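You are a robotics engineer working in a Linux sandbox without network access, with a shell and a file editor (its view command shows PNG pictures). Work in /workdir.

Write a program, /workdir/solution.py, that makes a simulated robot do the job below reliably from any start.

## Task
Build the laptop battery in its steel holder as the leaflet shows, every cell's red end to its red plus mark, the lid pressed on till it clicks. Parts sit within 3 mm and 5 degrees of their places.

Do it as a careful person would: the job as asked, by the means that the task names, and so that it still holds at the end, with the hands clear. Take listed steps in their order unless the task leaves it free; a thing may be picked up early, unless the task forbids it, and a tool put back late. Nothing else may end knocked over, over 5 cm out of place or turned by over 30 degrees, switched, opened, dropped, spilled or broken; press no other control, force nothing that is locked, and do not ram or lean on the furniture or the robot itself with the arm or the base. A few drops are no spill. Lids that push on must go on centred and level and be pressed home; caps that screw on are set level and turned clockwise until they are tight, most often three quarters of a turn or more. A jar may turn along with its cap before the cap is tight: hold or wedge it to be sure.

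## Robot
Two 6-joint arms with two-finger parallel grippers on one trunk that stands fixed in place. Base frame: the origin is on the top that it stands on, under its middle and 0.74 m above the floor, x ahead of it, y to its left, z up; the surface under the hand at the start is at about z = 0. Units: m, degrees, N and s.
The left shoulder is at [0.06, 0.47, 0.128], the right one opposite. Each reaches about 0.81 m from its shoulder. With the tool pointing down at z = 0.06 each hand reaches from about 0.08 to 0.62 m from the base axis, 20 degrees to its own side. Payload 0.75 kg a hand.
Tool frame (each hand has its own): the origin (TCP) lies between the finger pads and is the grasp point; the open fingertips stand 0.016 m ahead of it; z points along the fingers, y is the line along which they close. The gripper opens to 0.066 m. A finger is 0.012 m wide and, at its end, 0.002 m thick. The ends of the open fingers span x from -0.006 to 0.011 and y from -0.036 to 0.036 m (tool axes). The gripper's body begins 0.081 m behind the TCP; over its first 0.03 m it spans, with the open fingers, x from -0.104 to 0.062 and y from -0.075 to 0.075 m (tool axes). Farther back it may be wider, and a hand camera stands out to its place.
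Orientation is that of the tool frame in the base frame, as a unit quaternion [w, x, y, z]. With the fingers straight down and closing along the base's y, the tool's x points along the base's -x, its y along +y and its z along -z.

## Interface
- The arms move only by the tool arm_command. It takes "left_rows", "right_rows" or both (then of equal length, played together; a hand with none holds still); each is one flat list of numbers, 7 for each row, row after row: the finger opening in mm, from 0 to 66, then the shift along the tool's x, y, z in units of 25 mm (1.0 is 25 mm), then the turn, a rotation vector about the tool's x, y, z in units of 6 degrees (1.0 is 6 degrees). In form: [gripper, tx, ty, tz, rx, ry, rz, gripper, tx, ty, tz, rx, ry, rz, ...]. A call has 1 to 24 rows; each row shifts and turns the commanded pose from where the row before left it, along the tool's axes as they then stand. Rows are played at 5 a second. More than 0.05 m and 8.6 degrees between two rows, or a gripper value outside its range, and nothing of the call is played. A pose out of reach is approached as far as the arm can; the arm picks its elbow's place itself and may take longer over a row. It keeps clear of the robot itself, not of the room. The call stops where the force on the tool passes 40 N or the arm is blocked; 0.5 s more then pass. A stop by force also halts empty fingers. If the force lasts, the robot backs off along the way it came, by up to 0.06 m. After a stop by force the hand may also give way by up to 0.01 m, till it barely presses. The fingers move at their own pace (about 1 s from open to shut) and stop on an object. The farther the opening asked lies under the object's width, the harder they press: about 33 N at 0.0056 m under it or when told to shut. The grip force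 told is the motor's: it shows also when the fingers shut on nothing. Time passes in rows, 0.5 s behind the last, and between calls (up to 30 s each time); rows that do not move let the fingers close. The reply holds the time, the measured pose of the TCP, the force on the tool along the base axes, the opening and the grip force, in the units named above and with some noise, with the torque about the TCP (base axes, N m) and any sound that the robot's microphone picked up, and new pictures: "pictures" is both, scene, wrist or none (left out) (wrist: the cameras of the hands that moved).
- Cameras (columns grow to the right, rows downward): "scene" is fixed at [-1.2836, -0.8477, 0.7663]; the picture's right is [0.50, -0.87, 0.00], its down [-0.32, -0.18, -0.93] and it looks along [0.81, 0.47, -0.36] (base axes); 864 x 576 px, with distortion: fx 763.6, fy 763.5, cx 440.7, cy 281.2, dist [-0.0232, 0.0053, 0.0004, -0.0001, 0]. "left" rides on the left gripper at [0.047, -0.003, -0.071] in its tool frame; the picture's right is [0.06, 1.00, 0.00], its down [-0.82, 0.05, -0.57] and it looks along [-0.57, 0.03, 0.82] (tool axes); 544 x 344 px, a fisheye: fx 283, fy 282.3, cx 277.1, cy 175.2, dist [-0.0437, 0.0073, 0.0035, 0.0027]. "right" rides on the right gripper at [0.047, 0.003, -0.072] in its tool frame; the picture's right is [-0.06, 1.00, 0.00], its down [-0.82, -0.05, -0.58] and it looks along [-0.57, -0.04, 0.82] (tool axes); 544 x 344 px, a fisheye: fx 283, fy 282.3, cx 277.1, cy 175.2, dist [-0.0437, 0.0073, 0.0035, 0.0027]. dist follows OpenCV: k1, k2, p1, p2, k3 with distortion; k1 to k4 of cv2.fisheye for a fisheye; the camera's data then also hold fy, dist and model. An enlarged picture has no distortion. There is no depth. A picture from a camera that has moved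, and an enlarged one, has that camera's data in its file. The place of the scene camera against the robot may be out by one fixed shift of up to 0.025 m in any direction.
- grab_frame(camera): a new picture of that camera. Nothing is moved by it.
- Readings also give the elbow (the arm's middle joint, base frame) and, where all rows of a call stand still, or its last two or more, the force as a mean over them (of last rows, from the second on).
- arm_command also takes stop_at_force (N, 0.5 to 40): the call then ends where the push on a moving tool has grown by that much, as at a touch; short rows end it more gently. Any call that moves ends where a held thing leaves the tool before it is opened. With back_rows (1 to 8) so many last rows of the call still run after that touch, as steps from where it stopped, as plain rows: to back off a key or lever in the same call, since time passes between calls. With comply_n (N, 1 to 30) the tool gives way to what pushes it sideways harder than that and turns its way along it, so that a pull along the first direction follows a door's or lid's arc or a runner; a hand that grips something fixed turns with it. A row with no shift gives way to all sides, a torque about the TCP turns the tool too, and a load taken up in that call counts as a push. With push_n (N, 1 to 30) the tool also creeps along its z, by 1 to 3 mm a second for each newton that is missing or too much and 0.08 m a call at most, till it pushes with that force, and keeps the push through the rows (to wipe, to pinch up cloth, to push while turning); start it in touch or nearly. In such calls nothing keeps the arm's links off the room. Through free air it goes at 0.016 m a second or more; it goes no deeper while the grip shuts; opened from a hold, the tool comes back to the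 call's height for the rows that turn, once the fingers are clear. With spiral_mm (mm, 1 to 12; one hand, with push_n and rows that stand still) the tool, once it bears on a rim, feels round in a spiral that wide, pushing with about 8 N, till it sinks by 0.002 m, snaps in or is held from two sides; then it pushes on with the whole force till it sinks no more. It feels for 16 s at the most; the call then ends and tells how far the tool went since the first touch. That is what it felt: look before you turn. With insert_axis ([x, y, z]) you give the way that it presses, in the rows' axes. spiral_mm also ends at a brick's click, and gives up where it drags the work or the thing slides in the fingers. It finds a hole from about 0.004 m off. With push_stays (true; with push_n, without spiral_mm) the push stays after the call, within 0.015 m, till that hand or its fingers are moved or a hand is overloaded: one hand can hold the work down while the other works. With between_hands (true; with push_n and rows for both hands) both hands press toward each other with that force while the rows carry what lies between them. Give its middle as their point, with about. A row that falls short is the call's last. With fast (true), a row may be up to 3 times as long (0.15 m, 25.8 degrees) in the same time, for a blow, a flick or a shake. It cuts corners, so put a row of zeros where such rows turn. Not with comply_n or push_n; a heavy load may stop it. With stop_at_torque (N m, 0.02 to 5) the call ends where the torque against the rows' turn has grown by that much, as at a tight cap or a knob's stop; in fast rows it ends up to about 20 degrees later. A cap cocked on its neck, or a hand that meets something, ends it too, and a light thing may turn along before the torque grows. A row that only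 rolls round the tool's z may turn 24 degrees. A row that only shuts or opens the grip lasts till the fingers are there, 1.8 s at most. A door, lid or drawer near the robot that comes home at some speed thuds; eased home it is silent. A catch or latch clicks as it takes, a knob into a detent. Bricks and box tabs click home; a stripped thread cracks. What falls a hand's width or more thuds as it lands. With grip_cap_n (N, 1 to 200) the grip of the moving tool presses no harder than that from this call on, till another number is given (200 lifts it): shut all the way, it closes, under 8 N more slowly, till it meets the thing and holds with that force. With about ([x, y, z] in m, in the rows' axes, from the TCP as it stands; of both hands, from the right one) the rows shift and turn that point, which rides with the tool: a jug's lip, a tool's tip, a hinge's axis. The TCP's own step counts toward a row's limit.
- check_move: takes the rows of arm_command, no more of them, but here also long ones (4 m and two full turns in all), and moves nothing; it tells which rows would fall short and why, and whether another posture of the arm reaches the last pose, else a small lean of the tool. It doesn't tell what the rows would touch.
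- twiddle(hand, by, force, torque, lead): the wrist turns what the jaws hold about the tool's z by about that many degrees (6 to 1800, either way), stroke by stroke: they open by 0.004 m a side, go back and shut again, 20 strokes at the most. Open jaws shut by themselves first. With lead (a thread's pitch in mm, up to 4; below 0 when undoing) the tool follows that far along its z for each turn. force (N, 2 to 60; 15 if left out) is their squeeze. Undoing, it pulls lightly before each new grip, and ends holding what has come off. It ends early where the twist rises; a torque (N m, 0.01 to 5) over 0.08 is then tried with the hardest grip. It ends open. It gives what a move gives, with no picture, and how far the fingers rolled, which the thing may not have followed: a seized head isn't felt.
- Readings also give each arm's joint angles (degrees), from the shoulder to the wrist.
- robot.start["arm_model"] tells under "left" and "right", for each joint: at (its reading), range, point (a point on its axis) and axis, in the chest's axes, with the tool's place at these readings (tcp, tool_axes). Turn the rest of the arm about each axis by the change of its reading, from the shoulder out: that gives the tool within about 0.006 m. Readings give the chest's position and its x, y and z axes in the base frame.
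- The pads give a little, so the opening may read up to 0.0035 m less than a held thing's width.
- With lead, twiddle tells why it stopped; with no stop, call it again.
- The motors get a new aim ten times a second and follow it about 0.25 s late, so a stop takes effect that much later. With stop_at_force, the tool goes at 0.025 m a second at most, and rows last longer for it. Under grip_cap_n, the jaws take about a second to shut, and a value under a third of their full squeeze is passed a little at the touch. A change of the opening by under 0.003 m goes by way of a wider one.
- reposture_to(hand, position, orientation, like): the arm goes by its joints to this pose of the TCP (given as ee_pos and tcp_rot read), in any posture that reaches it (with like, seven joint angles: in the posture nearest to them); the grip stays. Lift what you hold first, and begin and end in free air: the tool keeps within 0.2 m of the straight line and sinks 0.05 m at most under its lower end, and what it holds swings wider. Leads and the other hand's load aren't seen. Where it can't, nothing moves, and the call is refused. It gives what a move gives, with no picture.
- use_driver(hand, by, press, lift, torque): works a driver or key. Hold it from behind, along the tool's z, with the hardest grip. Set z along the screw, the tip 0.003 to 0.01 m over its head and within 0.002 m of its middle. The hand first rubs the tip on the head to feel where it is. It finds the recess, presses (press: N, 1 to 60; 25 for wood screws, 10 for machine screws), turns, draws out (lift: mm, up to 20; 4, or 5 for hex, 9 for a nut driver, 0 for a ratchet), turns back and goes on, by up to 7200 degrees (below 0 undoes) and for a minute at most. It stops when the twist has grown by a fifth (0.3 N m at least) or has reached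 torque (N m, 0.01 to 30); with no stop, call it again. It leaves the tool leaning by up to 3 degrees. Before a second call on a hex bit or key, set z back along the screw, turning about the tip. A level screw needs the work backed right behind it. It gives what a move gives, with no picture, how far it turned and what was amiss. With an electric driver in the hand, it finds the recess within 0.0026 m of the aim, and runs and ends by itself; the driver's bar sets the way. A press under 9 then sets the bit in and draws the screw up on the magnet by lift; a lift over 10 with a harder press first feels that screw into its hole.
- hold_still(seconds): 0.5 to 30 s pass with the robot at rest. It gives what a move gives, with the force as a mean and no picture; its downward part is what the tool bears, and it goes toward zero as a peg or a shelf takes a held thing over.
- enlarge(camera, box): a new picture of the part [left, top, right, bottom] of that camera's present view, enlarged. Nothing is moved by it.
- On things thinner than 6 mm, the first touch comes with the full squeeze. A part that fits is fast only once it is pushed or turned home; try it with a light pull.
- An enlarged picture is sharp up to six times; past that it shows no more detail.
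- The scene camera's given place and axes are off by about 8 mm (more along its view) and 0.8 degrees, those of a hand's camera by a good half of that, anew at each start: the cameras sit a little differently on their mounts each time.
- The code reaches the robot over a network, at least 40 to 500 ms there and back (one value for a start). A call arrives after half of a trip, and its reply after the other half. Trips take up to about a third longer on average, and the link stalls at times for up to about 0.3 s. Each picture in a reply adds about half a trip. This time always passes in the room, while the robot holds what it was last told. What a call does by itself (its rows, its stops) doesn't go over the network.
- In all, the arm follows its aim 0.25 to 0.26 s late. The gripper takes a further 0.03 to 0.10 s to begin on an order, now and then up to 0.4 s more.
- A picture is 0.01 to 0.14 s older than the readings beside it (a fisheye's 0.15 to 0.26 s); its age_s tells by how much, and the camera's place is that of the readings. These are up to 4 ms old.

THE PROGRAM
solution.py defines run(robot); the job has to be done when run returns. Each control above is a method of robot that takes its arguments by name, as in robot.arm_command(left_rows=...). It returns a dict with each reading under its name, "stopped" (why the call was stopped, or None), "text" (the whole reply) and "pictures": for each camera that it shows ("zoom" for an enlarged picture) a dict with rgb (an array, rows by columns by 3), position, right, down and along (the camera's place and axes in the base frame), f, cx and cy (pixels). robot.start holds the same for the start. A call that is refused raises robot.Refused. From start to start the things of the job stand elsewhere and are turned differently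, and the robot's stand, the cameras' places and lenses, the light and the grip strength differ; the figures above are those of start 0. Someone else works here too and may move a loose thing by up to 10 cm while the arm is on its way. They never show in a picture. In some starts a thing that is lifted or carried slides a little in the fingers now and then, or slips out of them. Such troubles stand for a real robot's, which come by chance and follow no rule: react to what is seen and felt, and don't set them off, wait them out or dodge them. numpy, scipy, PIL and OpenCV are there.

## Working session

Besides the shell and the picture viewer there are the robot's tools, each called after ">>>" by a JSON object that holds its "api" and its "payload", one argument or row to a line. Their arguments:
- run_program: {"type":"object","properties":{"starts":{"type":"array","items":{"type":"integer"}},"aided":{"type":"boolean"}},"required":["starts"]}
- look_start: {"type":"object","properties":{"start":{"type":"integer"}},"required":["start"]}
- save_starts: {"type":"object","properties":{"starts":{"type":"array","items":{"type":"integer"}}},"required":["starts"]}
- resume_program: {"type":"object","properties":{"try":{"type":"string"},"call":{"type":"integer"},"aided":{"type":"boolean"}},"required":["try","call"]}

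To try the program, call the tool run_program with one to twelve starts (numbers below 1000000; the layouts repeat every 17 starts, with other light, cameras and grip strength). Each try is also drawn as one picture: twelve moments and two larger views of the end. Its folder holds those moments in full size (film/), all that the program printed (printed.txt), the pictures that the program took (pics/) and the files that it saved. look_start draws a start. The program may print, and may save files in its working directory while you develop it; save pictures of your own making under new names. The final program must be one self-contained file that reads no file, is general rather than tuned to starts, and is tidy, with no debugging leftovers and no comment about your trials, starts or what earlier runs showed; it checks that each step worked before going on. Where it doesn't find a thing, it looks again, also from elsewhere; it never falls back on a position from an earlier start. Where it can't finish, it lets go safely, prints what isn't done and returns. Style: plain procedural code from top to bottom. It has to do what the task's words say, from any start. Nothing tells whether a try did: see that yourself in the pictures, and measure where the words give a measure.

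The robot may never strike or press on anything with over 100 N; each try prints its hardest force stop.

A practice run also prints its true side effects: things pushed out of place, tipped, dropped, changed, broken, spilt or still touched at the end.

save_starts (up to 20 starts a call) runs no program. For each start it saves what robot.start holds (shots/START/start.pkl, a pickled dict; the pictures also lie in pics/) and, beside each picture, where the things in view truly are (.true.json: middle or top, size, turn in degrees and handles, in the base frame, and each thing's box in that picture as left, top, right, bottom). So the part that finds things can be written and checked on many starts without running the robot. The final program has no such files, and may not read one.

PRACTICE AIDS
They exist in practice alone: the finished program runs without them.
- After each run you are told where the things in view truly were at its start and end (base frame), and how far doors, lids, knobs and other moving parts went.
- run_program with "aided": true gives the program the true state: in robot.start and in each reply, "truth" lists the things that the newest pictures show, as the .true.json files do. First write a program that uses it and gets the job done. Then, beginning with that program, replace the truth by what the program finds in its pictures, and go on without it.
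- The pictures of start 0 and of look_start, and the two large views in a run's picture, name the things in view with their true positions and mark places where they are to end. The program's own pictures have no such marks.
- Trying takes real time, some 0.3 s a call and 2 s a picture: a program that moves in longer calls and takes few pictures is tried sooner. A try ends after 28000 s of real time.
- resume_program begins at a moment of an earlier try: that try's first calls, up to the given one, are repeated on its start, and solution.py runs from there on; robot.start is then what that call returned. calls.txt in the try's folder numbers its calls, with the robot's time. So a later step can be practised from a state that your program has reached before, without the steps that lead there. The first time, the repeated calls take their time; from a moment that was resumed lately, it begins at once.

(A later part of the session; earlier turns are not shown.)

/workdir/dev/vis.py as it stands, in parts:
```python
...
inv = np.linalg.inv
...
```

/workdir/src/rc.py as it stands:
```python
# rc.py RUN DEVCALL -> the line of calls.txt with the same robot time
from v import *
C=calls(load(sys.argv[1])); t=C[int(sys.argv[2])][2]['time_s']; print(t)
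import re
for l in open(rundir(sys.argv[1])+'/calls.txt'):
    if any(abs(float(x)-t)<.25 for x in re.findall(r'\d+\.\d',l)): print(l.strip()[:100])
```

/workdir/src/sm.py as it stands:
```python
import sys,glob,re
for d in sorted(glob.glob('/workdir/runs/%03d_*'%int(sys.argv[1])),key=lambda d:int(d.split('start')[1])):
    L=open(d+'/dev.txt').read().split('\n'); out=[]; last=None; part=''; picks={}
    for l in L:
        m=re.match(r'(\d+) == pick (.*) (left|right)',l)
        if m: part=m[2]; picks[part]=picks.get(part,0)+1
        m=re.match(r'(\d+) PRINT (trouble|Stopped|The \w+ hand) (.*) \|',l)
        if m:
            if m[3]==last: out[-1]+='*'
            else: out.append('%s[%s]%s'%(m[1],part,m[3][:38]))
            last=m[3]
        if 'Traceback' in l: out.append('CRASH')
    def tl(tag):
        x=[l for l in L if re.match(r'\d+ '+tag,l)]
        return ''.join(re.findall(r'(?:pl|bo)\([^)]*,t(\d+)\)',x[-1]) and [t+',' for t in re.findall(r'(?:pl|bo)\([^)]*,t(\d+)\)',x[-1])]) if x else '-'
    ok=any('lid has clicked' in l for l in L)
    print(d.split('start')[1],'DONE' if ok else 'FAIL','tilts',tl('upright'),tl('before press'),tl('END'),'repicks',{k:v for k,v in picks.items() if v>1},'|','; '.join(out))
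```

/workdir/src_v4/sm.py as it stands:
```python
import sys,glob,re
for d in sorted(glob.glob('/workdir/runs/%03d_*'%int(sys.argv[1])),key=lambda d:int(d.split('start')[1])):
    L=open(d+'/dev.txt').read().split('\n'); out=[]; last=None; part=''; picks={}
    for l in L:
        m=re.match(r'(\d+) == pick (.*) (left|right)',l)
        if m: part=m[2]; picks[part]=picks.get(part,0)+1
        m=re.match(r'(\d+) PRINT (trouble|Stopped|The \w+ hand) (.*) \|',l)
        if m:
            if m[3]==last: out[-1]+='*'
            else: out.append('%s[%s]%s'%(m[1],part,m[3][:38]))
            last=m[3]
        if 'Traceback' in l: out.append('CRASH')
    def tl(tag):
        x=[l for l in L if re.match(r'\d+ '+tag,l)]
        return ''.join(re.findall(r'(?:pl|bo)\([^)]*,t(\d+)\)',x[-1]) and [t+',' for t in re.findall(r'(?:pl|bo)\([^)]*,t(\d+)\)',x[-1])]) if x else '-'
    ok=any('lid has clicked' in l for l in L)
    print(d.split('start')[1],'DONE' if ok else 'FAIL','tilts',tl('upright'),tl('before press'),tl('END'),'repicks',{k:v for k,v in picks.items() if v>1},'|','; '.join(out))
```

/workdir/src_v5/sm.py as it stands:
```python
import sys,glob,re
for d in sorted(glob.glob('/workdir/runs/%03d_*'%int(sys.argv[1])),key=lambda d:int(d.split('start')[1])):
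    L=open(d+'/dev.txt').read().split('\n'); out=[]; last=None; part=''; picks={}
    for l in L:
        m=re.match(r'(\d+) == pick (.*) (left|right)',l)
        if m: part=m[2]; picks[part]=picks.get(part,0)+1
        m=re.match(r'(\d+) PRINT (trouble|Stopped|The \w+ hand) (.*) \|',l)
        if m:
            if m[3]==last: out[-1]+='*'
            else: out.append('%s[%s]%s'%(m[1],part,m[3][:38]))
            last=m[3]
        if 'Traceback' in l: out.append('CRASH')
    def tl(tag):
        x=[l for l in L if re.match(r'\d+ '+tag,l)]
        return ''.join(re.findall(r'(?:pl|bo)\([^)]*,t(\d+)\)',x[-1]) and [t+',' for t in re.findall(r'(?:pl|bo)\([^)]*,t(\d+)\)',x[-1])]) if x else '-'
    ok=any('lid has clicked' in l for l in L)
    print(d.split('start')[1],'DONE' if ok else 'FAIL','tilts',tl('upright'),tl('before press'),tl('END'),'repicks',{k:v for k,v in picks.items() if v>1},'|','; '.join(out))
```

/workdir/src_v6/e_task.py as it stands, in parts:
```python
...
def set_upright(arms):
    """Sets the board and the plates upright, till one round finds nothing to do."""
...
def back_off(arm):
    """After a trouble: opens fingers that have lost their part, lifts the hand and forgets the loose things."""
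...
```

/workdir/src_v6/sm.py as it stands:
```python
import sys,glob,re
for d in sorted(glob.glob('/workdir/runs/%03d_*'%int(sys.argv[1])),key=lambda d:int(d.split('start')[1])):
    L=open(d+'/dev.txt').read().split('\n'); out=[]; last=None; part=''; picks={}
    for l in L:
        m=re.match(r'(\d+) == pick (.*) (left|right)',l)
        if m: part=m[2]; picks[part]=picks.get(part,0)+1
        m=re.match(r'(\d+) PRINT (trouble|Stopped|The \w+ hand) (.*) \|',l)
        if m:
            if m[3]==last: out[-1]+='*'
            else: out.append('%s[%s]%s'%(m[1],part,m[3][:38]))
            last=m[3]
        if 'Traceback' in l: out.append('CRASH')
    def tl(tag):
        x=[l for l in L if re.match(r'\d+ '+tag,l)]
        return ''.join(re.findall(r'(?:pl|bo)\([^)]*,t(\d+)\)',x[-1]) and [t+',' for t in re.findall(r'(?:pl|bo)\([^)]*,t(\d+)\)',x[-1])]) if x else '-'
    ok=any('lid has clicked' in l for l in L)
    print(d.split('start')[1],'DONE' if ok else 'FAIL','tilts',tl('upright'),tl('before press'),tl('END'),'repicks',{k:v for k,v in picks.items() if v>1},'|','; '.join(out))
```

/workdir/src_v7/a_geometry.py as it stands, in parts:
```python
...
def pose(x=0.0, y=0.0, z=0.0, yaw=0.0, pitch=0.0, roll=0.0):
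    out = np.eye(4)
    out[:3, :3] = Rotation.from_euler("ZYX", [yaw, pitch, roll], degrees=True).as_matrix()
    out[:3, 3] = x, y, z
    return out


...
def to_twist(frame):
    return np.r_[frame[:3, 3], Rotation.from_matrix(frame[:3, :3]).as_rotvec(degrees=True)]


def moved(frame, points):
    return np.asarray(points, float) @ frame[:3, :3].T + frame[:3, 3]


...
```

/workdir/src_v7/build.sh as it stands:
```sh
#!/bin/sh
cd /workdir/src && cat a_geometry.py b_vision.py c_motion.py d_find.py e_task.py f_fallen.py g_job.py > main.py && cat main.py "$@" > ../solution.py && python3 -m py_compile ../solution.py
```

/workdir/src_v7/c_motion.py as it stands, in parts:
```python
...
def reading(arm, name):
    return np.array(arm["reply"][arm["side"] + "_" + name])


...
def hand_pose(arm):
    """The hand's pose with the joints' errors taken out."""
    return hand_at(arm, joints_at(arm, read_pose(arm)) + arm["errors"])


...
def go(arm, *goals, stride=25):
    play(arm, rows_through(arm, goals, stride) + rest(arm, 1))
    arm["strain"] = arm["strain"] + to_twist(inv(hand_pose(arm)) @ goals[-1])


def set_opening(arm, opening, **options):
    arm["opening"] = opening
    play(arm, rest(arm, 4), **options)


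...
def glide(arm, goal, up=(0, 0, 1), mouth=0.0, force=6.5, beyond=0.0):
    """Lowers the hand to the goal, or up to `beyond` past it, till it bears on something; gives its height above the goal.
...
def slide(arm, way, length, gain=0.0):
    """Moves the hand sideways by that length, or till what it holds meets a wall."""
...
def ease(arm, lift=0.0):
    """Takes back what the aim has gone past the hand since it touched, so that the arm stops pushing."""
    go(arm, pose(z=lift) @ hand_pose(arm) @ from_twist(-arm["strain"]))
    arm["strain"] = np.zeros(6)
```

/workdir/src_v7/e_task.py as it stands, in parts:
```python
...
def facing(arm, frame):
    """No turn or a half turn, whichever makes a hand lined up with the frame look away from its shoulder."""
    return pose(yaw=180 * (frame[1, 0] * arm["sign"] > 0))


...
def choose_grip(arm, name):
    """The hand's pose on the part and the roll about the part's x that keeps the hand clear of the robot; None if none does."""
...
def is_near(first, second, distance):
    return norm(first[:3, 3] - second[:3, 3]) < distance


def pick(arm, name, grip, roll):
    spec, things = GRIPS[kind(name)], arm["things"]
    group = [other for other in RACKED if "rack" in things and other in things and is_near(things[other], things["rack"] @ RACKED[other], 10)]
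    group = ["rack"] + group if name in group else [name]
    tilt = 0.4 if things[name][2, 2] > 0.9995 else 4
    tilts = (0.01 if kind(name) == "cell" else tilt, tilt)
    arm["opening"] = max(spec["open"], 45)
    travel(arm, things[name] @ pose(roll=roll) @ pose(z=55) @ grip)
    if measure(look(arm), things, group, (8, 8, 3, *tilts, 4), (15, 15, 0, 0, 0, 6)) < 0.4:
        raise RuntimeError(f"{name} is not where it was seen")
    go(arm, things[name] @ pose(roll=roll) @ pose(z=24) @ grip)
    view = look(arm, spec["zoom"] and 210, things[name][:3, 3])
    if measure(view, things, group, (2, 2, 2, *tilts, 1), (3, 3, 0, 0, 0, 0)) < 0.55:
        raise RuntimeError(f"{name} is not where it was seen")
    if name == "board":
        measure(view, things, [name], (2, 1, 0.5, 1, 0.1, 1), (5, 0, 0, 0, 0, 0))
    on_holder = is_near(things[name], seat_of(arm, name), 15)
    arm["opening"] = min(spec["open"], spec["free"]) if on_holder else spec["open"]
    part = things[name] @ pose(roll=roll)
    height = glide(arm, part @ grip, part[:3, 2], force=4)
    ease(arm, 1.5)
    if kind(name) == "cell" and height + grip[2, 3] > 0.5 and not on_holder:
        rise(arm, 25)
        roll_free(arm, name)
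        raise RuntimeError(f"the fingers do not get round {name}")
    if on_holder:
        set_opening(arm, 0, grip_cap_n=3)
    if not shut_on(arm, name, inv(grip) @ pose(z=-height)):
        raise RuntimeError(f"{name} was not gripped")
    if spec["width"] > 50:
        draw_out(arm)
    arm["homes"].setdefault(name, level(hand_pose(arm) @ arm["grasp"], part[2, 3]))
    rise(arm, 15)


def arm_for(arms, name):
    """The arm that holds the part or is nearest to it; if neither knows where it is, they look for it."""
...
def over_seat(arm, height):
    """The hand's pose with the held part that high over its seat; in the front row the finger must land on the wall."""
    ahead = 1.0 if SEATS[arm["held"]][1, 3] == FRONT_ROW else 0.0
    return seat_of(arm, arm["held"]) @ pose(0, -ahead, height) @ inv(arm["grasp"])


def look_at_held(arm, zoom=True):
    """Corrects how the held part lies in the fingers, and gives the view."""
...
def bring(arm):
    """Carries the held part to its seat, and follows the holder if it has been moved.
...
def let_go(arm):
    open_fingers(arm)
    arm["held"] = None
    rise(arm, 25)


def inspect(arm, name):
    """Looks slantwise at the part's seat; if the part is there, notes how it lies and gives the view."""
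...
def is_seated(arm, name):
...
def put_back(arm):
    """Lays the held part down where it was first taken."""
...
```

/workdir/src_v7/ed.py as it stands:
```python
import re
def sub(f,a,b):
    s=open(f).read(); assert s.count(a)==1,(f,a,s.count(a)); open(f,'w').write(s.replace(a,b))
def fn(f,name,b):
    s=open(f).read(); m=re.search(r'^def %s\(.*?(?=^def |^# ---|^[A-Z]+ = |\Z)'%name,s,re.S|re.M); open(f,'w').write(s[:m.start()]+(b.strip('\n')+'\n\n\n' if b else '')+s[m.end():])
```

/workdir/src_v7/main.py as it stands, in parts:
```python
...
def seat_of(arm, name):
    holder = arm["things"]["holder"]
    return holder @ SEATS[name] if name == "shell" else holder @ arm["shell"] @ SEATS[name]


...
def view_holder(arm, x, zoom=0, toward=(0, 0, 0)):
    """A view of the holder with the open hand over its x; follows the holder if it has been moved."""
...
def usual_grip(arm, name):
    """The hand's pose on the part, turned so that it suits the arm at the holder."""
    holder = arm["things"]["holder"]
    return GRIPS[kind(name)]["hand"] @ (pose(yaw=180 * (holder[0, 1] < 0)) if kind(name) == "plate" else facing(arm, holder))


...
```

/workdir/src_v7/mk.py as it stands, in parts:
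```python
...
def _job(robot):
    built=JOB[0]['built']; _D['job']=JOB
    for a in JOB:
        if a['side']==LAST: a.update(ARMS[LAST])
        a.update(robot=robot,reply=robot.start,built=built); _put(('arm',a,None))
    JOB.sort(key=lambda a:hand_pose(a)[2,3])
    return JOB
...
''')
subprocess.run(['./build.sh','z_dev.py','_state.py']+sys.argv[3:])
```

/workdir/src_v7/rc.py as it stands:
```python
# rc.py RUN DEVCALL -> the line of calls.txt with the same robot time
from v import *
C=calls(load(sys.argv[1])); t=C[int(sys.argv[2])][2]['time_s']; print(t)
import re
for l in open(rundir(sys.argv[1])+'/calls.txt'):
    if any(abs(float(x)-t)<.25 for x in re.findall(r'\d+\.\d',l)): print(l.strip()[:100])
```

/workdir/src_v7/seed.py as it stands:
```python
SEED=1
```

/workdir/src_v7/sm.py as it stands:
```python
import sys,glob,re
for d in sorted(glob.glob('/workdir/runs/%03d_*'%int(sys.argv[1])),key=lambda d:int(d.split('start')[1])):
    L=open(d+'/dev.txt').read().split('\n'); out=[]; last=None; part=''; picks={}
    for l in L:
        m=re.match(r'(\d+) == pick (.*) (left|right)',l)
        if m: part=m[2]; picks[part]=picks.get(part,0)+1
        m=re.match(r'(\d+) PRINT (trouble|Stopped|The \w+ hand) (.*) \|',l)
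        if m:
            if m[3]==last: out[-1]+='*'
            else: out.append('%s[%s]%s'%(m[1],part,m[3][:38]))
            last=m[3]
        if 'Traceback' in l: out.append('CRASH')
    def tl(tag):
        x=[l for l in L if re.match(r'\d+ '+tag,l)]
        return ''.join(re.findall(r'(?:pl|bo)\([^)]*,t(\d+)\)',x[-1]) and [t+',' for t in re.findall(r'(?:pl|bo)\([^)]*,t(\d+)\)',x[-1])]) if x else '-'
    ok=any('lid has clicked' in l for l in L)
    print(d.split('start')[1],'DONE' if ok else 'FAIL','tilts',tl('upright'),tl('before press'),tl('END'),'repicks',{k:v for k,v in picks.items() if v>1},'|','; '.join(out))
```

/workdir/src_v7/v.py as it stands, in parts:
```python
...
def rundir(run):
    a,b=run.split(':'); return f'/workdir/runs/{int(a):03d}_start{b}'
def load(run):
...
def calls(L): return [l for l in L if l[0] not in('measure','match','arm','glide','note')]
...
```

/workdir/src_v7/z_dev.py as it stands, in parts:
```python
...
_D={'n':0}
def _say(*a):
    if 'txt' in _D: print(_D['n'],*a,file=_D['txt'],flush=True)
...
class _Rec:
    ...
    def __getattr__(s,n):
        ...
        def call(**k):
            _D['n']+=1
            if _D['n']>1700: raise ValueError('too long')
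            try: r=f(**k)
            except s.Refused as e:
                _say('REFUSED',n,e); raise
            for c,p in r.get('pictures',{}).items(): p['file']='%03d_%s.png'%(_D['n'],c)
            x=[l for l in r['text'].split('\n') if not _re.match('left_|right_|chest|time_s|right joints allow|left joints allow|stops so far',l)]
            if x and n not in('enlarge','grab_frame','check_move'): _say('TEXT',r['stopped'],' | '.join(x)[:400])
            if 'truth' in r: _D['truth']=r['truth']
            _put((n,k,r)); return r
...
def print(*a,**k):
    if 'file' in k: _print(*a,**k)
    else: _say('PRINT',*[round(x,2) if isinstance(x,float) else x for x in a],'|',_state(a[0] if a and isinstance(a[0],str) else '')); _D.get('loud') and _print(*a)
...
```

View /workdir/pics/m1.png

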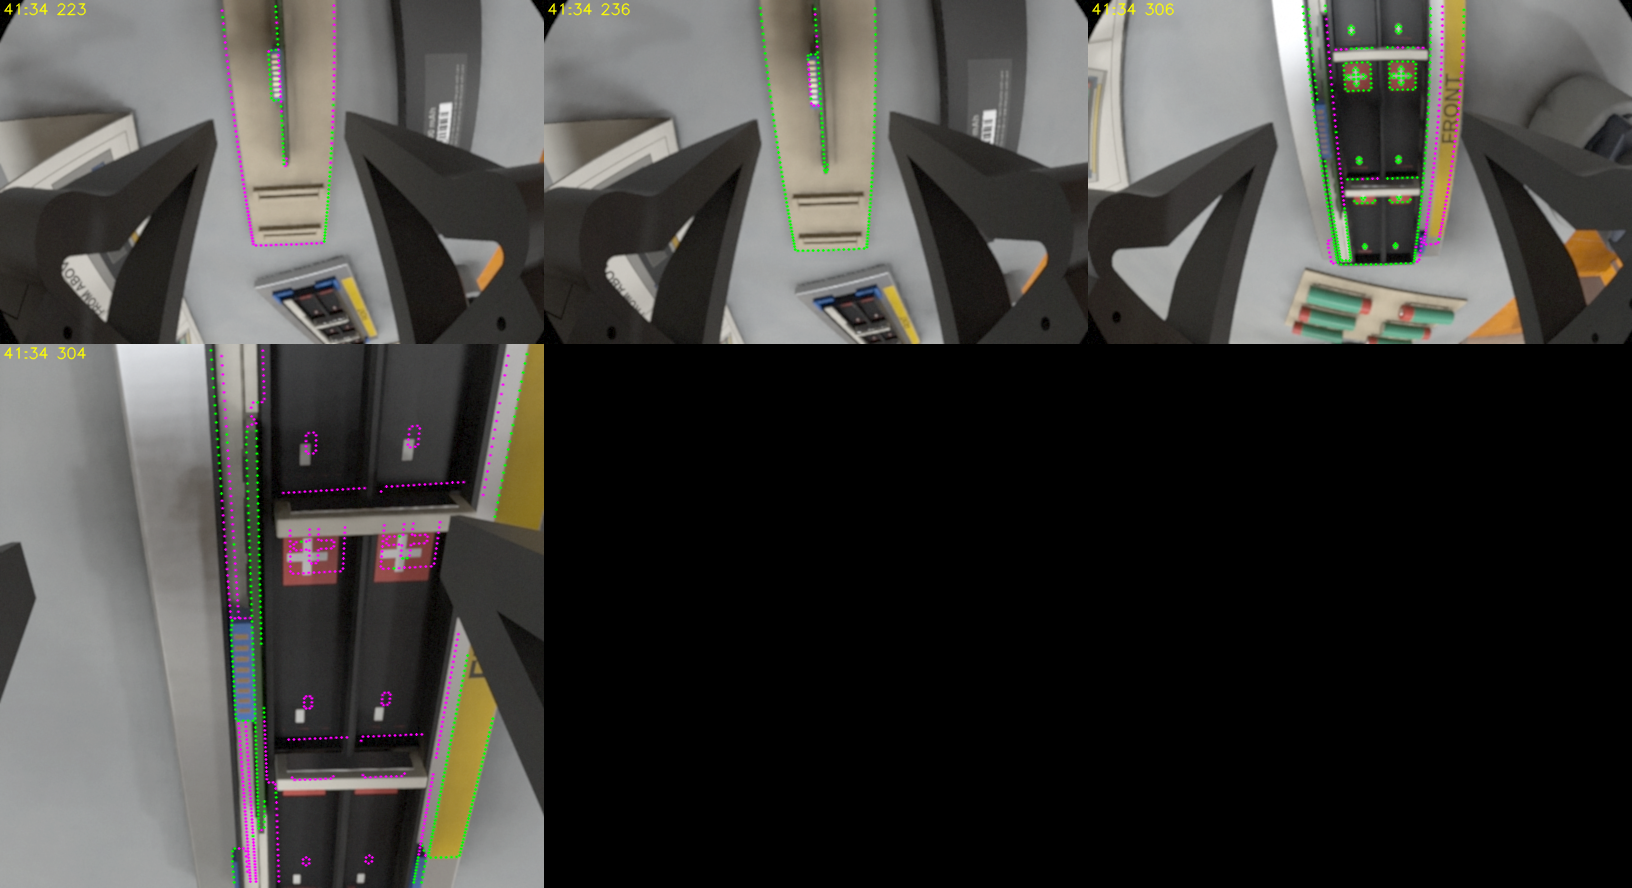

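```bash
cd /workdir/src; cat > lt.py <<'EOF'
from v import *
import re
def rel(T,name):
    h=[x for x in T if 'holder' in x['name']]; o=[x for x in T if name in x['name']]
    if not h or not o: return None
    S=pose(*1000*np.array(h[0]['centre']),h[0]['yaw']); x=o[0]; p=moved(inv(S),1000*np.array(x['centre']))
    return '%s(%.0f,%.0f,%d,y%d,t%d)'%(name[:2],p[0],p[1],1000*x['centre'][2],(x['yaw']-h[0]['yaw']+90)%180-90,x['tilt'])
for run in sys.argv[1:]:
    L=load(run); C=calls(L); txt=open(rundir(run)+'/dev.txt').read(); print('==',run)
    for g in [k for t,k,r in L if t=='glide' and k['arm']['held']=='lid' and k['goal'][2,3]>20]:
        s=g['arm']['side']; last=None
        print(' board leans',[x for n,x in re.findall(r'(\d+) PRINT board lean (\S+)',txt) if int(n)<g['n']][-4:],'grasp',to_twist(g['arm']['grasp']@usual_grip(g['arm'],'lid')).round(1))
        for n in range(g['n']-3,g['n']+4):
            r=C[n][2]; arm=dict(g['arm'],reply=r); T=r.get('truth',[])
            if s+'_ee_pos' in r: print('  ',n,to_twist(inv(g['goal'])@hand_pose(arm)).round(1),r[s+'_contact_force'],rel(T,'lid'),rel(T,'shell'),rel(T,'board'))
EOF
python3 -W ignore lt.py 41:41 41:57 41:42 41:52 | cut -c1-150 | grep -v " -6[0-9]\.[0-9] "
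```

```text
== 41:41
 board leans ['5.85', '-0.85'] grasp [ 1.  -0.1  1.2 -0.2 -0.1 -0. ]
   1158 [-0.8 -0.4 10.7 -0.5 -0.3  0.1] [-0.5, -0.7, 0.9] li(1,-0,37,y0,t0) sh(-0,-1,18,y0,t0) bo(-1,22,23,y0,t0)
   1159 [-0.9 -0.4 10.6 -0.5 -0.3  0.1] [0.0, -0.7, 0.7] li(1,-0,37,y0,t0) sh(-0,-1,18,y0,t0) bo(-1,22,23,y0,t0)
   1160 [-0.9 -0.2 10.1 -0.5 -0.2  0.1] [-0.2, -0.1, 0.3] li(1,-0,37,y0,t0) sh(-0,-1,18,y0,t0) bo(-1,22,23,y0,t0)
   1161 [-0.5  1.6  8.4  0.  -0.3  0.1] [-0.5, -0.4, 0.3] li(0,-2,35,y0,t0) sh(-0,-1,18,y0,t0) bo(-1,22,23,y0,t0)
   1162 [-0.6  1.4  8.3  0.  -0.3  0.1] [0.1, -1.7, 0.9] li(-1,-1,29,y0,t0) sh(-0,-1,18,y0,t0) bo(-1,22,22,y0,t7)
   1163 [-0.9  1.6  8.3  0.  -0.1  0.1] [0.3, -1.8, -0.6] li(-1,-1,29,y0,t0) sh(-0,-1,18,y0,t0) bo(-1,22,22,y0,t7)
   1164 [-0.7  1.7  8.2  0.  -0.1  0.1] [0.2, -1.9, 0.5] li(-1,-1,29,y0,t0) sh(-0,-1,18,y0,t0) bo(-1,22,22,y0,t7)
== 41:57
 board leans ['6.34', '3.65', '1.04'] grasp [ 1.   0.   0.7  0.5 -0.3 -0.2]
   1075 [-0.2  0.6 10.6  0.  -0.5 -0.1] [-0.1, 0.8, 0.5] li(1,-1,37,y0,t1) sh(-0,-1,18,y0,t0) bo(-0,21,22,y0,t1)
   1076 [ 0.   0.6 10.2  0.  -0.5 -0.1] [0.4, -0.2, 0.0] li(-0,-1,36,y0,t1) sh(-0,-1,18,y0,t0) bo(-0,21,22,y0,t1)
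   1077 [ 0.9  0.3  9.2 -0.1 -0.7 -0.1] [-0.4, -0.2, 0.0] li(-0,-1,35,y0,t1) sh(-0,-1,18,y0,t0) bo(-0,21,22,y0,t1)
   1078 [-0.9 -0.7  5.8 -0.4 -0.6  0.2] [-0.7, 0.4, 0.0] li(2,-0,32,y1,t1) sh(-0,-1,18,y0,t0) bo(-0,21,22,y0,t1)
   1079 [-1.9  0.1  5.8 -0.2 -0.3  0. ] [-0.9, -1.2, 0.3] li(-0,-1,29,y1,t0) sh(-0,-1,18,y0,t0) bo(-0,21,22,y0,t7)
   1080 [-2.8  0.1  5.5 -0.2 -0.1  0. ] [-0.5, -1.4, 0.2] li(-0,-1,29,y1,t0) sh(-0,-1,18,y0,t0) bo(-0,21,22,y0,t7)
   1081 [-2.7  0.1  5.4 -0.2 -0.1  0. ] [0.5, -0.9, 0.2] li(-0,-1,29,y1,t0) sh(-0,-1,18,y0,t0) bo(-0,21,22,y0,t7)
== 41:42
 board leans ['6.98', '-0.87'] grasp [ 0.4  0.   0.3  0.7 -0.1  0.2]
   997 [-0.2  0.2 10.9  1.4 -0.3 -0. ] [0.8, -0.1, 0.0] li(3,-2,38,y1,t1) sh(-1,-1,18,y0,t0) bo(-1,21,23,y0,t0)
   998 [ 0.7  0.2  9.5  1.3 -0.6 -0. ] [-0.9, 0.5, -0.1] li(2,-2,37,y1,t1) sh(-1,-1,18,y0,t0) bo(-1,21,22,y0,t0)
   999 [ 0.9  0.2  8.9  1.3 -0.6 -0. ] [0.7, 0.4, 1.2] li(2,-2,36,y1,t1) sh(-1,-1,18,y0,t0) bo(-1,21,22,y0,t0)
   1000 [ 0.8  0.3  7.   1.4 -0.6 -0. ] [0.5, -0.1, 1.3] li(2,-2,34,y1,t1) sh(-1,-1,18,y1,t0) bo(-1,21,22,y1,t0)
   1001 [ 0.3  0.5  6.5  1.3 -0.6  0.2] [0.4, -0.1, 0.3] li(2,-1,32,y1,t2) sh(-1,-1,18,y0,t0) bo(-1,21,22,y0,t0)
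   1002 [-0.1  0.5  6.2  1.3 -0.4  0.2] [-0.4, 1.5, 1.2] li(2,-1,32,y1,t2) sh(-1,-1,18,y0,t0) bo(-1,21,22,y0,t0)
   1003 [-0.1  0.6  5.8  1.3 -0.4  0.2] [0.1, 1.9, 0.6] li(2,-1,32,y1,t2) sh(-1,-1,18,y0,t0) bo(-1,21,22,y0,t0)
 board leans ['6.98', '-0.87', '0.65'] grasp [ 2.3 -0.1  1.8  0.5 -0.8 -0.1]
   1118 [-0.3  0.1 10.9  0.6 -0.5 -0.3] [0.5, 0.0, -0.2] li(0,-1,38,y0,t1) sh(0,-1,18,y1,t0) bo(-0,21,22,y1,t1)
   1119 [ 0.3  0.2 10.6  0.5 -0.8 -0.3] [-0.1, 0.4, 0.7] li(0,-1,38,y0,t1) sh(0,-1,18,y1,t0) bo(-0,21,22,y1,t1)
   1120 [ 0.2  0.3  9.5  0.5 -0.8 -0.1] [0.4, 0.2, 0.8] li(0,-1,37,y0,t1) sh(0,-1,18,y1,t0) bo(-0,21,22,y1,t1)
   1121 [-0.5  0.4  8.4  0.6 -0.7 -0.1] [0.2, 0.5, 1.1] li(0,-1,36,y0,t1) sh(0,-1,18,y1,t0) bo(-0,21,22,y1,t1)
   1122 [-1.1  0.4  6.5  0.7 -0.4 -0. ] [-0.7, -0.8, 0.7] li(0,-1,29,y1,t0) sh(0,-1,18,y0,t0) bo(-0,21,22,y0,t1)
   1123 [-1.2  0.5  6.3  0.7 -0.4  0.1] [0.3, 0.4, 0.8] li(0,-1,29,y1,t0) sh(0,-1,18,y0,t0) bo(-0,21,22,y0,t1)
   1124 [-1.4  0.5  6.2  0.6 -0.4  0.1] [0.6, 0.8, 0.3] li(0,-1,29,y1,t0) sh(0,-1,18,y0,t0) bo(-0,21,22,y0,t1)
== 41:52
 board leans ['7.43', '-0.08'] grasp [ 0.7  0.   0.6 -0.4 -0.4 -0. ]
   1052 [ 1.  -0.3 12.2 -0.8 -0.7 -0. ] [-0.4, -0.1, 0.4] li(-0,1,39,y0,t1) sh(0,0,18,y0,t0) bo(1,22,23,y0,t0)
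   1053 [-0.  -0.6  9.7 -0.9 -0.6 -0.2] [-0.2, -1.6, 0.7] li(1,1,36,y0,t1) sh(0,0,18,y0,t0) bo(1,22,23,y0,t0)
   1054 [-0.  -0.7  9.4 -0.9 -0.6 -0.2] [-0.4, -0.2, 1.1] li(1,1,36,y0,t1) sh(0,0,18,y0,t0) bo(1,22,23,y0,t0)
   1055 [-0.3 -0.   8.3 -0.6 -0.5 -0.3] [-0.5, 0.8, 0.9] li(1,1,35,y0,t0) sh(0,0,18,y0,t0) bo(1,22,23,y0,t0)
   1056 [-0.4  0.2  7.8 -0.5 -0.3 -0.2] [0.2, 0.9, 1.3] li(0,0,29,y0,t0) sh(0,0,18,y0,t0) bo(1,22,22,y0,t0)
   1057 [-0.5  0.2  8.  -0.7 -0.4 -0.3] [1.0, -1.7, 0.7] li(0,0,29,y0,t0) sh(0,0,18,y0,t0) bo(1,22,22,y0,t0)
   1058 [-0.6  0.   7.8 -0.7 -0.4 -0.3] [0.7, 0.1, -0.5] li(0,0,29,y0,t0) sh(0,0,18,y0,t0) bo(1,22,22,y0,t0)
 board leans ['7.43', '-0.08', '-0.86', '0.02'] grasp [ 1.   0.1  0.6 -0.  -0.6 -0.2]
   1250 [-0.4 -0.7 11.3 -0.6 -0.5  0. ] [0.2, 0.5, -0.2] li(1,2,38,y0,t0) sh(-0,1,18,y0,t0) bo(0,23,22,y0,t1)
   1251 [-0.3 -0.6 10.6 -0.6 -0.5  0. ] [-0.1, 0.0, 0.4] li(1,2,38,y0,t0) sh(-0,1,18,y0,t0) bo(0,23,22,y0,t1)
   1252 [ 0.2 -0.5 10.  -0.7 -0.6 -0.1] [0.7, 1.4, 0.6] li(1,2,37,y0,t1) sh(-0,1,18,y0,t0) bo(0,23,22,y0,t1)
   1253 [ 0.1  0.3  8.  -0.4 -0.5 -0.1] [0.0, 0.2, -0.4] li(1,1,35,y0,t1) sh(-0,1,18,y0,t0) bo(0,23,22,y0,t1)
   1254 [ 0.5  0.   7.2 -0.4 -0.7  0.1] [0.0, -1.5, 1.7] li(1,1,29,y0,t0) sh(-0,1,18,y0,t0) bo(0,23,22,y0,t1)
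   1255 [ 0.4 -0.   7.  -0.5 -0.6  0.1] [0.2, -0.2, -0.7] li(1,1,29,y0,t0) sh(-0,1,18,y0,t0) bo(0,23,22,y0,t1)
   1256 [ 0.3 -0.   6.8 -0.5 -0.6  0.1] [0.4, -0.4, 0.8] li(1,1,29,y0,t0) sh(-0,1,18,y0,t0) bo(0,23,22,y0,t1)
```

```bash
cd /workdir/src; for n in $(ls ../runs | cut -c1-3 | uniq -c | awk '$1>=4{print $2}'); do echo "-- $n"; python3 -W ignore sm.py $((10#$n)) | grep DONE | cut -c1-40 | tr '\n' '|' | sed 's/ DONE tilts//g; s/repi[a-z]*//g'; echo; done; grep -l "before press" ../runs/0*/dev.txt | wc -l
```

```text
-- 008

-- 013

-- 018

-- 026
17 0,0,1, 0,0,6, 0,0,7, |18 0,0,3, 0,0,3, 0,0,5, |19 0,0,2, 0,0,3, 0,0,5, |21 0,0,2, 0,0,4, 0,0,6, |28 0,0,2, 5,0,7, 5,0,7, |
-- 030

-- 032
35 0,0,0, 0,0,0, 0,0,2, |36 0,0,0, 0,0,1, 0,0,7, |37 0,0,0, 0,0,0, 0,0,2, |39 0,0,1, 0,0,1, 0,0,2, |40 0,0,1, 0,0,1, 0,0,2, |43 0,0,1, 0,0,1, 0,0,2, |45 0,0,1, 0,0,2, 0,0,3, |
-- 035

-- 036

-- 038

-- 040
49 - - 9,0,7,  {} | 13|50 - - 0,0,0,  {} | 13|51 - - 0,0,7,  {} | 13|
-- 041
38 0,0,0, 0,0,0, 0,0,1, |41 0,0,0, 0,0,7, 0,0,7, |42 0,0,1, 0,0,1, 0,0,2, |44 0,0,0, 0,0,0, 0,0,1, |52 0,0,1, 0,0,1, 0,0,2, |53 0,0,0, 0,0,0, 0,0,1, |54 0,0,1, 0,0,1, 0,0,2, |55 0,0,0, 0,0,0, 0,0,1, |56 0,0,1, 0,0,1, 0,0,2, |57 0,0,1, 0,0,7, 0,0,7, |58 0,0,1, 0,0,1, 0,0,2, |
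23Traceback (most recent call last):
  File "/workdir/src/sm.py", line 3, in <module>
    L=open(d+'/dev.txt').read().split('\n'); out=[]; last=None; part=''; picks={}
      ~~~~^^^^^^^^^^^^^^
FileNotFoundError: [Errno 2] No such file or directory: '/workdir/runs/008_start0/dev.txt'
Traceback (most recent call last):
  File "/workdir/src/sm.py", line 3, in <module>
    L=open(d+'/dev.txt').read().split('\n'); out=[]; last=None; part=''; picks={}
      ~~~~^^^^^^^^^^^^^^
FileNotFoundError: [Errno 2] No such file or directory: '/workdir/runs/013_start0/dev.txt'
```

```bash
cd /workdir/src; cat > pt.py <<'EOF'
import sys; A=sys.argv[1:]; sys.argv[1:]=[]
from lt import *
for run in A:
    L=load(run); C=calls(L); print('==',run)
    g=[k for t,k,r in L if t=='glide'][-1]; s=g['arm']['side']
    for n in range(g['n']-1,g['n']+7):
        r=C[n][2]; arm=dict(g['arm'],reply=r); T=r.get('truth',[])
        print('  ',n,C[n][1].get('push_n',''),to_twist(inv(g['goal'])@hand_pose(arm))[:3].round(1),r[s+'_contact_force'],rel(T,'lid'),rel(T,'shell'),rel(T,'board'),str(r.get('heard',''))[:10])
EOF
python3 -W ignore pt.py 32:36 32:35 41:38 41:53 26:17| cut -c1-150; python3 -W ignore lt.py 26:17 26:28 32:36 | cut -c1-150
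```

```text
== 32:36
   1043  [-1.3 -0.2  2. ] [-0.5, -0.9, 2.4] li(2,-1,30,y0,t1) sh(0,-1,18,y0,t0) bo(-0,21,22,y0,t1) 
   1044  [-1.2 -0.2  2. ] [-0.6, -3.0, 6.6] li(2,-1,30,y0,t1) sh(0,-1,18,y0,t0) bo(-0,21,22,y0,t1) 
   1045 10 [ 0.5 -0.3  1.3] [-0.1, 0.1, 11.7] li(-1,-1,29,y0,t0) sh(0,-1,18,y0,t0) bo(-0,21,22,y0,t7) 
   1046 19 [ 0.1 -0.6  0.6] [0.4, 1.0, 22.0] li(-1,-1,28,y0,t0) sh(-1,-1,18,y0,t0) bo(-0,21,22,y0,t7) snap
   1047 8 [-0.  -0.5  0.4] [-1.0, -0.8, 10.4] li(-1,-0,28,y0,t0) sh(-1,-0,18,y0,t0) bo(-0,21,22,y0,t7) 
   1048 1 [ 0.1 -0.3  0.6] [0.7, -3.4, 2.1] li(-1,-0,28,y0,t0) sh(-1,-0,18,y0,t0) bo(-0,21,22,y0,t7) 
   1049  [ 0.2 -0.4  0.6] [-0.7, -3.2, 1.8] li(-1,-0,28,y0,t0) sh(-1,-0,18,y0,t0) bo(-0,21,22,y0,t7) 
   1050  [ 0.2 -0.4  0.6] [-0.8, -3.1, 1.5] li(-1,-0,28,y0,t0) sh(-1,-0,18,y0,t0) bo(-0,21,22,y0,t7) 
== 32:35
   950  [-0.2 -0.3  1.8] [-0.7, 0.9, 3.1] li(0,0,29,y1,t0) sh(0,0,18,y0,t0) bo(1,22,22,y0,t1) 
   951  [-0.1 -0.2  1.8] [0.4, 2.5, 3.8] li(0,0,29,y1,t0) sh(0,0,18,y0,t0) bo(1,22,22,y0,t1) 
   952 10 [ 0.4 -0.1  1.6] [-0.4, 0.8, 11.9] li(-1,-0,29,y1,t0) sh(0,0,18,y0,t0) bo(0,23,22,y0,t2) 
   953 19 [-0.  -0.5  0.6] [-1.5, 0.5, 20.9] li(0,0,28,y0,t0) sh(0,0,18,y0,t0) bo(-0,21,22,y0,t1) snap
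   954 8 [-0.2 -0.3  0.6] [-0.9, 2.0, 9.5] li(0,0,28,y0,t0) sh(0,0,18,y0,t0) bo(1,22,22,y0,t1) 
   955 1 [-0.1  0.   0.9] [-1.5, 4.5, 1.6] li(-1,-0,28,y0,t0) sh(-1,-0,18,y0,t0) bo(-0,21,22,y0,t1) 
   956  [-0.1  0.   0.9] [-1.2, 4.9, 1.3] li(-1,-0,28,y0,t0) sh(-1,-0,18,y0,t0) bo(-0,21,22,y0,t1) 
   957  [0.  0.1 0.9] [-0.9, 4.3, -0.3] li(-1,-0,28,y0,t0) sh(-1,-0,18,y0,t0) bo(-0,21,22,y0,t2) 
== 41:38
   984  [-0.   0.3  1.8] [-0.6, 0.5, 0.6] li(0,0,29,y0,t0) sh(1,-0,18,y0,t0) bo(0,22,22,y0,t0) 
   985  [0.2 0.2 1.3] [-0.1, -1.0, 4.7] li(0,0,29,y0,t0) sh(0,0,18,y0,t0) bo(0,22,22,y0,t0) 
   986 10 [ 0.9 -0.   1.2] [-0.7, 0.2, 12.2] li(0,0,29,y0,t0) sh(0,0,18,y0,t0) bo(0,22,22,y0,t0) 
   987 19 [ 0.7 -0.2  0.2] [-0.6, 0.8, 21.3] li(0,0,28,y0,t0) sh(0,0,18,y0,t0) bo(-1,22,22,y0,t0) snap
   988 8 [ 0.4 -0.1  0.1] [-0.7, -0.6, 9.4] li(0,0,28,y0,t0) sh(0,0,18,y0,t0) bo(0,22,22,y0,t0) 
   989 1 [ 0.3 -0.   0. ] [-0.4, -0.9, 1.6] li(0,0,28,y0,t0) sh(0,0,18,y0,t0) bo(0,22,22,y0,t1) 
   990  [ 0.3 -0.   0. ] [-0.6, -3.2, 1.5] li(0,0,28,y0,t0) sh(0,0,18,y0,t0) bo(0,22,22,y0,t1) 
   991  [ 0.3  0.  -0. ] [-0.8, -2.4, 1.0] li(0,0,28,y0,t0) sh(0,0,18,y0,t0) bo(0,22,22,y0,t1) 
== 41:53
   800  [-0.8  0.   1.4] [-0.7, -4.6, 3.0] li(-1,-1,29,y0,t0) sh(-1,-1,18,y0,t0) bo(-1,21,22,y0,t0) 
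   801  [-0.4 -0.   1.3] [-1.3, -4.0, 4.1] li(-2,-1,29,y0,t0) sh(-1,-1,18,y0,t0) bo(-1,21,22,y0,t0) 
   802 10 [-0.2 -0.2  1.2] [-1.4, -1.9, 12.2] li(-2,-0,29,y0,t0) sh(-1,-1,18,y0,t0) bo(-1,21,22,y0,t0) 
   803 19 [-0.9 -0.8  0.4] [-1.3, -1.0, 22.4] li(-1,-1,28,y0,t0) sh(-1,-1,18,y0,t0) bo(-1,21,22,y0,t0) snap
   804 8 [-0.9 -0.6  0.3] [-1.4, -3.1, 11.1] li(-1,-0,28,y0,t0) sh(-1,-0,18,y0,t0) bo(-1,21,22,y0,t1) 
   805 1 [-0.6 -0.4  0.3] [-1.4, -4.7, 3.8] li(-1,-0,28,y0,t0) sh(-1,-0,18,y0,t0) bo(-1,21,22,y0,t1) 
   806  [-0.  -0.5  0.1] [-1.3, -4.6, 2.0] li(-1,-0,28,y0,t0) sh(-1,-0,18,y0,t0) bo(-1,21,22,y0,t1) 
   807  [ 0.9 -0.7  0.3] [-1.1, -3.5, 0.4] li(-1,-0,28,y0,t0) sh(-1,-0,18,y0,t0) bo(-1,21,22,y0,t1) 
== 26:17
   1191  [0.1 0.1 1.7] [0.5, -0.6, 0.2] li(-0,-1,29,y1,t0) sh(0,0,18,y0,t0) bo(0,22,22,y0,t6) 
   1192  [ 0.9 -0.5  0.9] [0.8, 0.5, 3.6] li(-0,-1,29,y1,t0) sh(0,0,18,y0,t0) bo(0,22,22,y0,t7) 
   1193 8 [ 1.6 -0.5  0.8] [1.4, 0.6, 8.5] li(-1,-1,29,y1,t0) sh(0,0,18,y0,t0) bo(0,22,22,y0,t7) 
   1194 14 [ 1.7 -0.4  0.8] [0.3, 1.1, 15.9] li(-1,-1,29,y1,t0) sh(0,0,18,y0,t0) bo(0,22,22,y0,t7) 
   1195 19 [ 1.  -0.6 -0.1] [1.5, 2.8, 22.6] li(-0,-1,28,y1,t0) sh(-0,-1,18,y0,t0) bo(0,22,22,y0,t7) snap
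   1196 12 [ 0.7 -0.5 -0.1] [0.9, 1.2, 14.3] li(-0,-1,28,y1,t0) sh(-0,-1,18,y0,t0) bo(0,22,22,y0,t6) 
   1197 5 [ 0.4 -0.6 -0.2] [1.0, -0.6, 6.4] li(0,0,28,y1,t0) sh(0,0,18,y0,t0) bo(0,22,22,y0,t6) 
   1198 1 [-0.3 -0.3 -0.1] [0.2, -1.6, 0.8] li(1,-0,28,y1,t0) sh(1,-0,18,y0,t0) bo(0,22,22,y0,t6) 
== 26:17
 board leans ['4.95', '2.86', '2.77', '0.93'] grasp [ 0.9  0.  -2.1  0.6  0.2 -0.1]
   1115 [-1.1 -1.1  4.  -0.5 -0.2  0.1] [0.8, 1.4, 0.8] li(3,0,38,y0,t1) sh(1,-0,18,y0,t0) bo(0,22,22,y0,t1)
   1116 [ 0.6  0.3  2.7 -0.1 -0.7 -0. ] [0.2, 0.0, 0.7] li(2,-1,36,y0,t1) sh(1,-0,18,y0,t0) bo(0,22,22,y0,t1)
   1117 [-0.1  0.9  0.9 -0.  -0.6 -0. ] [-0.2, 0.2, 0.3] li(3,-2,34,y0,t1) sh(1,-0,18,y0,t0) bo(0,22,22,y0,t1)
   1118 [ 0.1  0.9 -0.6 -0.  -0.6 -0. ] [0.3, 0.3, -0.3] li(3,-2,33,y0,t1) sh(1,-0,18,y0,t0) bo(0,22,22,y0,t1)
   1119 [ 0.   0.9 -0.8 -0.  -0.6 -0. ] [-0.5, -0.1, 0.5] li(3,-2,33,y0,t1) sh(1,-0,18,y0,t0) bo(0,22,22,y0,t1)
   1120 [ 0.1  0.4 -1.1 -0.4 -0.6  0.1] [-0.3, -0.3, 0.6] li(3,-1,33,y0,t1) sh(1,-0,18,y0,t0) bo(0,22,22,y0,t1)
   1121 [-0.1  0.3 -1.2 -0.4 -0.6  0.1] [0.7, -0.9, 0.9] li(3,-1,32,y0,t1) sh(1,-0,18,y0,t0) bo(0,22,22,y0,t1)
== 26:28
 board leans ['3.37', '6.3', '3.98', '1.72'] grasp [ 0.4 -0.  -3.4 -0.  -0.  -0. ]
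   1425 [-0.8 -0.8  2.9 -1.4 -0.4 -0.2] [-0.5, -0.9, 0.7] li(1,0,38,y0,t1) sh(-1,-0,18,y0,t0) bo(-1,21,22,y0,t2)
   1426 [-0.3 -0.1  2.2 -1.2 -0.4  0.1] [0.0, -0.7, 0.3] li(0,0,37,y0,t1) sh(-1,-0,18,y0,t0) bo(-1,21,22,y0,t2)
   1427 [ 0.3 -0.2  0.6 -1.2 -0.5  0.1] [-0.1, -0.8, -0.5] li(0,0,36,y0,t1) sh(-1,-0,18,y0,t0) bo(-1,21,22,y0,t2)
   1428 [ 0.6  0.  -0.5 -1.3 -0.6 -0. ] [-0.8, -0.6, 0.4] li(-1,-0,35,y0,t1) sh(-1,-0,18,y0,t0) bo(-1,21,22,y0,t2)
   1429 [ 0.5  0.  -0.7 -1.3 -0.6 -0. ] [0.5, -0.3, 0.6] li(-1,-0,34,y0,t1) sh(-1,-0,18,y0,t0) bo(-1,21,22,y0,t2)
   1430 [ 0.4  0.1 -1.  -1.3 -0.6 -0. ] [-0.1, -0.4, 0.2] li(0,-1,34,y0,t1) sh(-1,-0,18,y0,t0) bo(-1,21,22,y0,t2)
   1431 [ 0.2 -0.1 -1.3 -1.3 -0.5 -0. ] [-0.6, -0.4, -0.2] li(0,-1,34,y0,t1) sh(-1,-0,18,y0,t0) bo(-1,21,22,y0,t2)
== 32:36
 board leans ['6.15', '-1.28'] grasp [ 0.9 -0.   0.1  0.6 -0.2  0.3]
   974 [ 0.5  0.3  3.  -0.1 -0.5  0.1] [-1.0, 0.2, 1.1] li(-1,-1,39,y0,t1) sh(0,-1,18,y0,t0) bo(-0,21,23,y0,t0)
   975 [ 0.   0.4  2.2 -0.1 -0.5  0.1] [0.3, 0.5, 0.6] li(0,-2,38,y0,t1) sh(0,-1,18,y0,t0) bo(-0,21,23,y0,t0)
   976 [-0.5  0.5  0.9 -0.  -0.4  0.1] [-0.1, 0.0, -0.2] li(0,-2,36,y0,t0) sh(0,-1,18,y0,t0) bo(-0,21,23,y0,t0)
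   977 [-0.5  0.7 -1.1 -0.1 -0.5  0. ] [0.0, 0.2, -0.1] li(0,-2,35,y0,t1) sh(0,-1,18,y0,t0) bo(-0,21,23,y0,t0)
   978 [-0.6  0.7 -1.3 -0.  -0.4  0. ] [-1.0, 0.3, 0.9] li(0,-2,34,y0,t1) sh(0,-1,18,y0,t0) bo(-0,21,23,y0,t0)
   979 [-0.9 -1.3 -1.6 -0.6 -0.4  0. ] [-0.5, 0.6, 1.2] li(1,0,34,y0,t1) sh(0,-1,18,y0,t0) bo(-0,21,23,y0,t0)
   980 [-0.1 -0.8 -2.7 -0.6 -0.5  0. ] [-0.8, 2.3, 0.5] li(0,-0,33,y0,t1) sh(0,-1,18,y0,t0) bo(-0,21,23,y0,t0)
```

```bash
cd /workdir/src; python3 - <<'EOF'
from ed import *
sub('e_task.py','''    ease(arm, 1.5)
    for _ in range(3):
        set_opening(arm, opening, grip_cap_n=200)
''','''    ease(arm, 1.5)
    if arm["held"] == "board":  # the rear finger has to clear the shell's wall
        set_opening(arm, arm["width"] + 2.5)
        slide(arm, np.array([0, 0, 1.0]), 1.5, 0.55)
    for _ in range(3):
        set_opening(arm, opening, grip_cap_n=200)
''')
sub('e_task.py','(15, 15, 0, 0, 0, 6)) < 0.4:','(15, 15, 0, 0, 0, 6), least=0.25) < (0.25 if "rack" in group else 0.4):')
sub('z_dev.py',"_D['n']>1700","_D['n']>_D.get('max',2200)")
EOF
cat > e15.py <<'EOF'
_D['max']=9000
def _tr():
    T=_D['truth']; h=[x for x in T if 'holder' in x['name']][0]; S=pose(*1000*np.array(h['centre']),h['yaw']); g=lambda w:[x for x in T if w in x['name']]
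    return [x['tilt'] for x in g('plate')+g('board')],[(round(1000*x['centre'][2]),x['tilt']) for x in g('lid')],moved(inv(S),1000*np.array(g('shell')[0]['centre']))[:2].round(1).tolist()
def _paced(pace,f):
    global go
    old=go; go=lambda arm,*g,stride=25: old(arm,*g,stride=min(stride,pace))
    try: return f()
    finally: go=old
def _A(arm): return glide(arm,over_seat(arm,0),mouth=9,force=3,beyond=-8)
def _B(arm):
    _A(arm); h=_paced(.4,lambda:glide(arm,over_seat(arm,0),mouth=7,force=2.5,beyond=0)); return h
def _C(arm):
    _A(arm); return _paced(.4,lambda:glide(arm,over_seat(arm,0),mouth=7,force=2.5,beyond=-2.5))
def _trials(arms,ways,count):
    rng=np.random.default_rng(SEED)
    for i in range(count):
      try:
        arm=arm_for(arms,'lid')
        if not arm['held']:
            if not is_near(arm['things']['lid'],seat_of(arm,'lid'),60): view_holder(arm,-67*facing(arm,arm['things']['holder'])[0,0])
            pick(arm,'lid',*choose_grip(arm,'lid'))
        bring(arm)
        if max(_tr()[0])>3:
            _say('TRIAL reset',_tr()); put_back(arm); set_upright(arms); continue
        go(arm,over_seat(arm,27),stride=10); look_at_held(arm); before=_tr(); n=_D['n']
        arm['grasp']=arm['grasp']@pose(*rng.normal(size=2)*.4)
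        k=_D['k']=_D.get('k',-1)+1; w=ways[k%len(ways)]; h=globals()['_'+w](arm); f=reading(arm,'contact_force'); mid=_tr()
        set_opening(arm,66); let_go(arm); inspect(arm,'lid'); ok=is_seated(arm,'lid')
        _say('TRIAL',w,n,'h=%.1f'%h,f,before[0],before[2],'|',*mid[:2],'|',*_tr(),ok)
      except RuntimeError as e: _say('TRIAL trouble',e); back_off(arms[0])
def _run(robot): _trials(_job(robot),'BC',22)
EOF
grep "upright\|== pick lid" ../runs/041_start57/dev.txt | cut -c1-50; python3 -W ignore rc.py 41:57 $(grep " upright" ../runs/041_start57/dev.txt | cut -d' ' -f1 | head -1); python3 -W ignore mk.py 41:57 $(grep " upright" ../runs/041_start57/dev.txt | cut -d' ' -f1 | head -1) seed.py e15.py
```

```text
1034 upright sh(-0,-1,z18,t0) pl(-0,-1,z23,t0) pl(
1037 == pick lid right roll 0 d=218 t= 1402.8Traceback (most recent call last):
  File "/workdir/src/rc.py", line 3, in <module>
    C=calls(load(sys.argv[1])); t=C[int(sys.argv[2])][2]['time_s']; print(t)
                                  ~~~~~~~~~~~~~~~~~~~~~~^^^^^^^^^^
KeyError: 'time_s'
```

```bash
cd /workdir/src; python3 -W ignore rc.py 41:57 1033
```

```text
1390.7
1033 1390.7 s arm_command
```

>>> {"api": "resume_program", "payload": {
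  "try": "041_start57",
  "call": 1033,
  "aided": true
}}

```text
start 57: the program ran to its end; ended at 3864 s after 1708 calls; force stops 0; side effects: bp lid is still touched; picture: runs/042_start57/film.png
truly, at the start (base frame, m): steel battery holder middle [0.122, 0.022, 0.009], turned -88.0 degrees; lower battery shell middle [-0.007, -0.288, 0.006], turned -77.0 degrees; contact plate middle [0.235, -0.228, 0.014], turned -103.0 degrees; contact plate middle [0.226, -0.266, 0.014], turned -103.0 degrees; protection board middle [0.208, -0.353, 0.013], turned -103.0 degrees; lithium cell middle [0.024, 0.341, 0.014], turned -6.0 degrees; lithium cell middle [0.019, 0.292, 0.014], turned 174.0 degrees; lithium cell middle [0.013, 0.242, 0.014], turned -6.0 degrees; lithium cell middle [0.124, 0.33, 0.014], turned -6.0 degrees; lithium cell middle [0.118, 0.281, 0.014], turned -6.0 degrees; lithium cell middle [0.113, 0.231, 0.014], turned 174.0 degrees; battery lid middle [0.11, -0.259, 0.007], turned -91.0 degrees; slotted parts rack middle [0.215, -0.313, 0.007], turned -103.0 degrees; cell rack middle [0.069, 0.286, 0.004], turned -96.0 degrees
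truly, at the end (base frame, m): steel battery holder middle [0.122, 0.022, 0.009], turned -88.0 degrees; lower battery shell middle [0.227, -0.071, 0.167], turned -90.0 degrees; contact plate middle [0.222, -0.035, 0.156], turned -91.0 degrees; contact plate middle [0.221, -0.101, 0.185], turned -91.0 degrees; protection board middle [0.249, -0.069, 0.171], turned -90.0 degrees; lithium cell middle [0.211, -0.002, 0.142], turned -90.0 degrees; lithium cell middle [0.21, -0.134, 0.199], turned -90.0 degrees; lithium cell middle [0.232, -0.068, 0.171], turned -90.0 degrees; lithium cell middle [0.21, -0.068, 0.171], turned -90.0 degrees; lithium cell middle [0.233, -0.002, 0.143], turned -90.0 degrees; lithium cell middle [0.232, -0.134, 0.2], turned -90.0 degrees; battery lid middle [0.226, -0.067, 0.177], turned -91.0 degrees; leaflet middle [0.368, 0.05, 0.133], turned -79.0 degrees; cell rack middle [0.064, 0.266, 0.004], turned -90.0 degrees; slotted parts rack middle [0.21, -0.318, 0.007], turned -104.0 degrees
```

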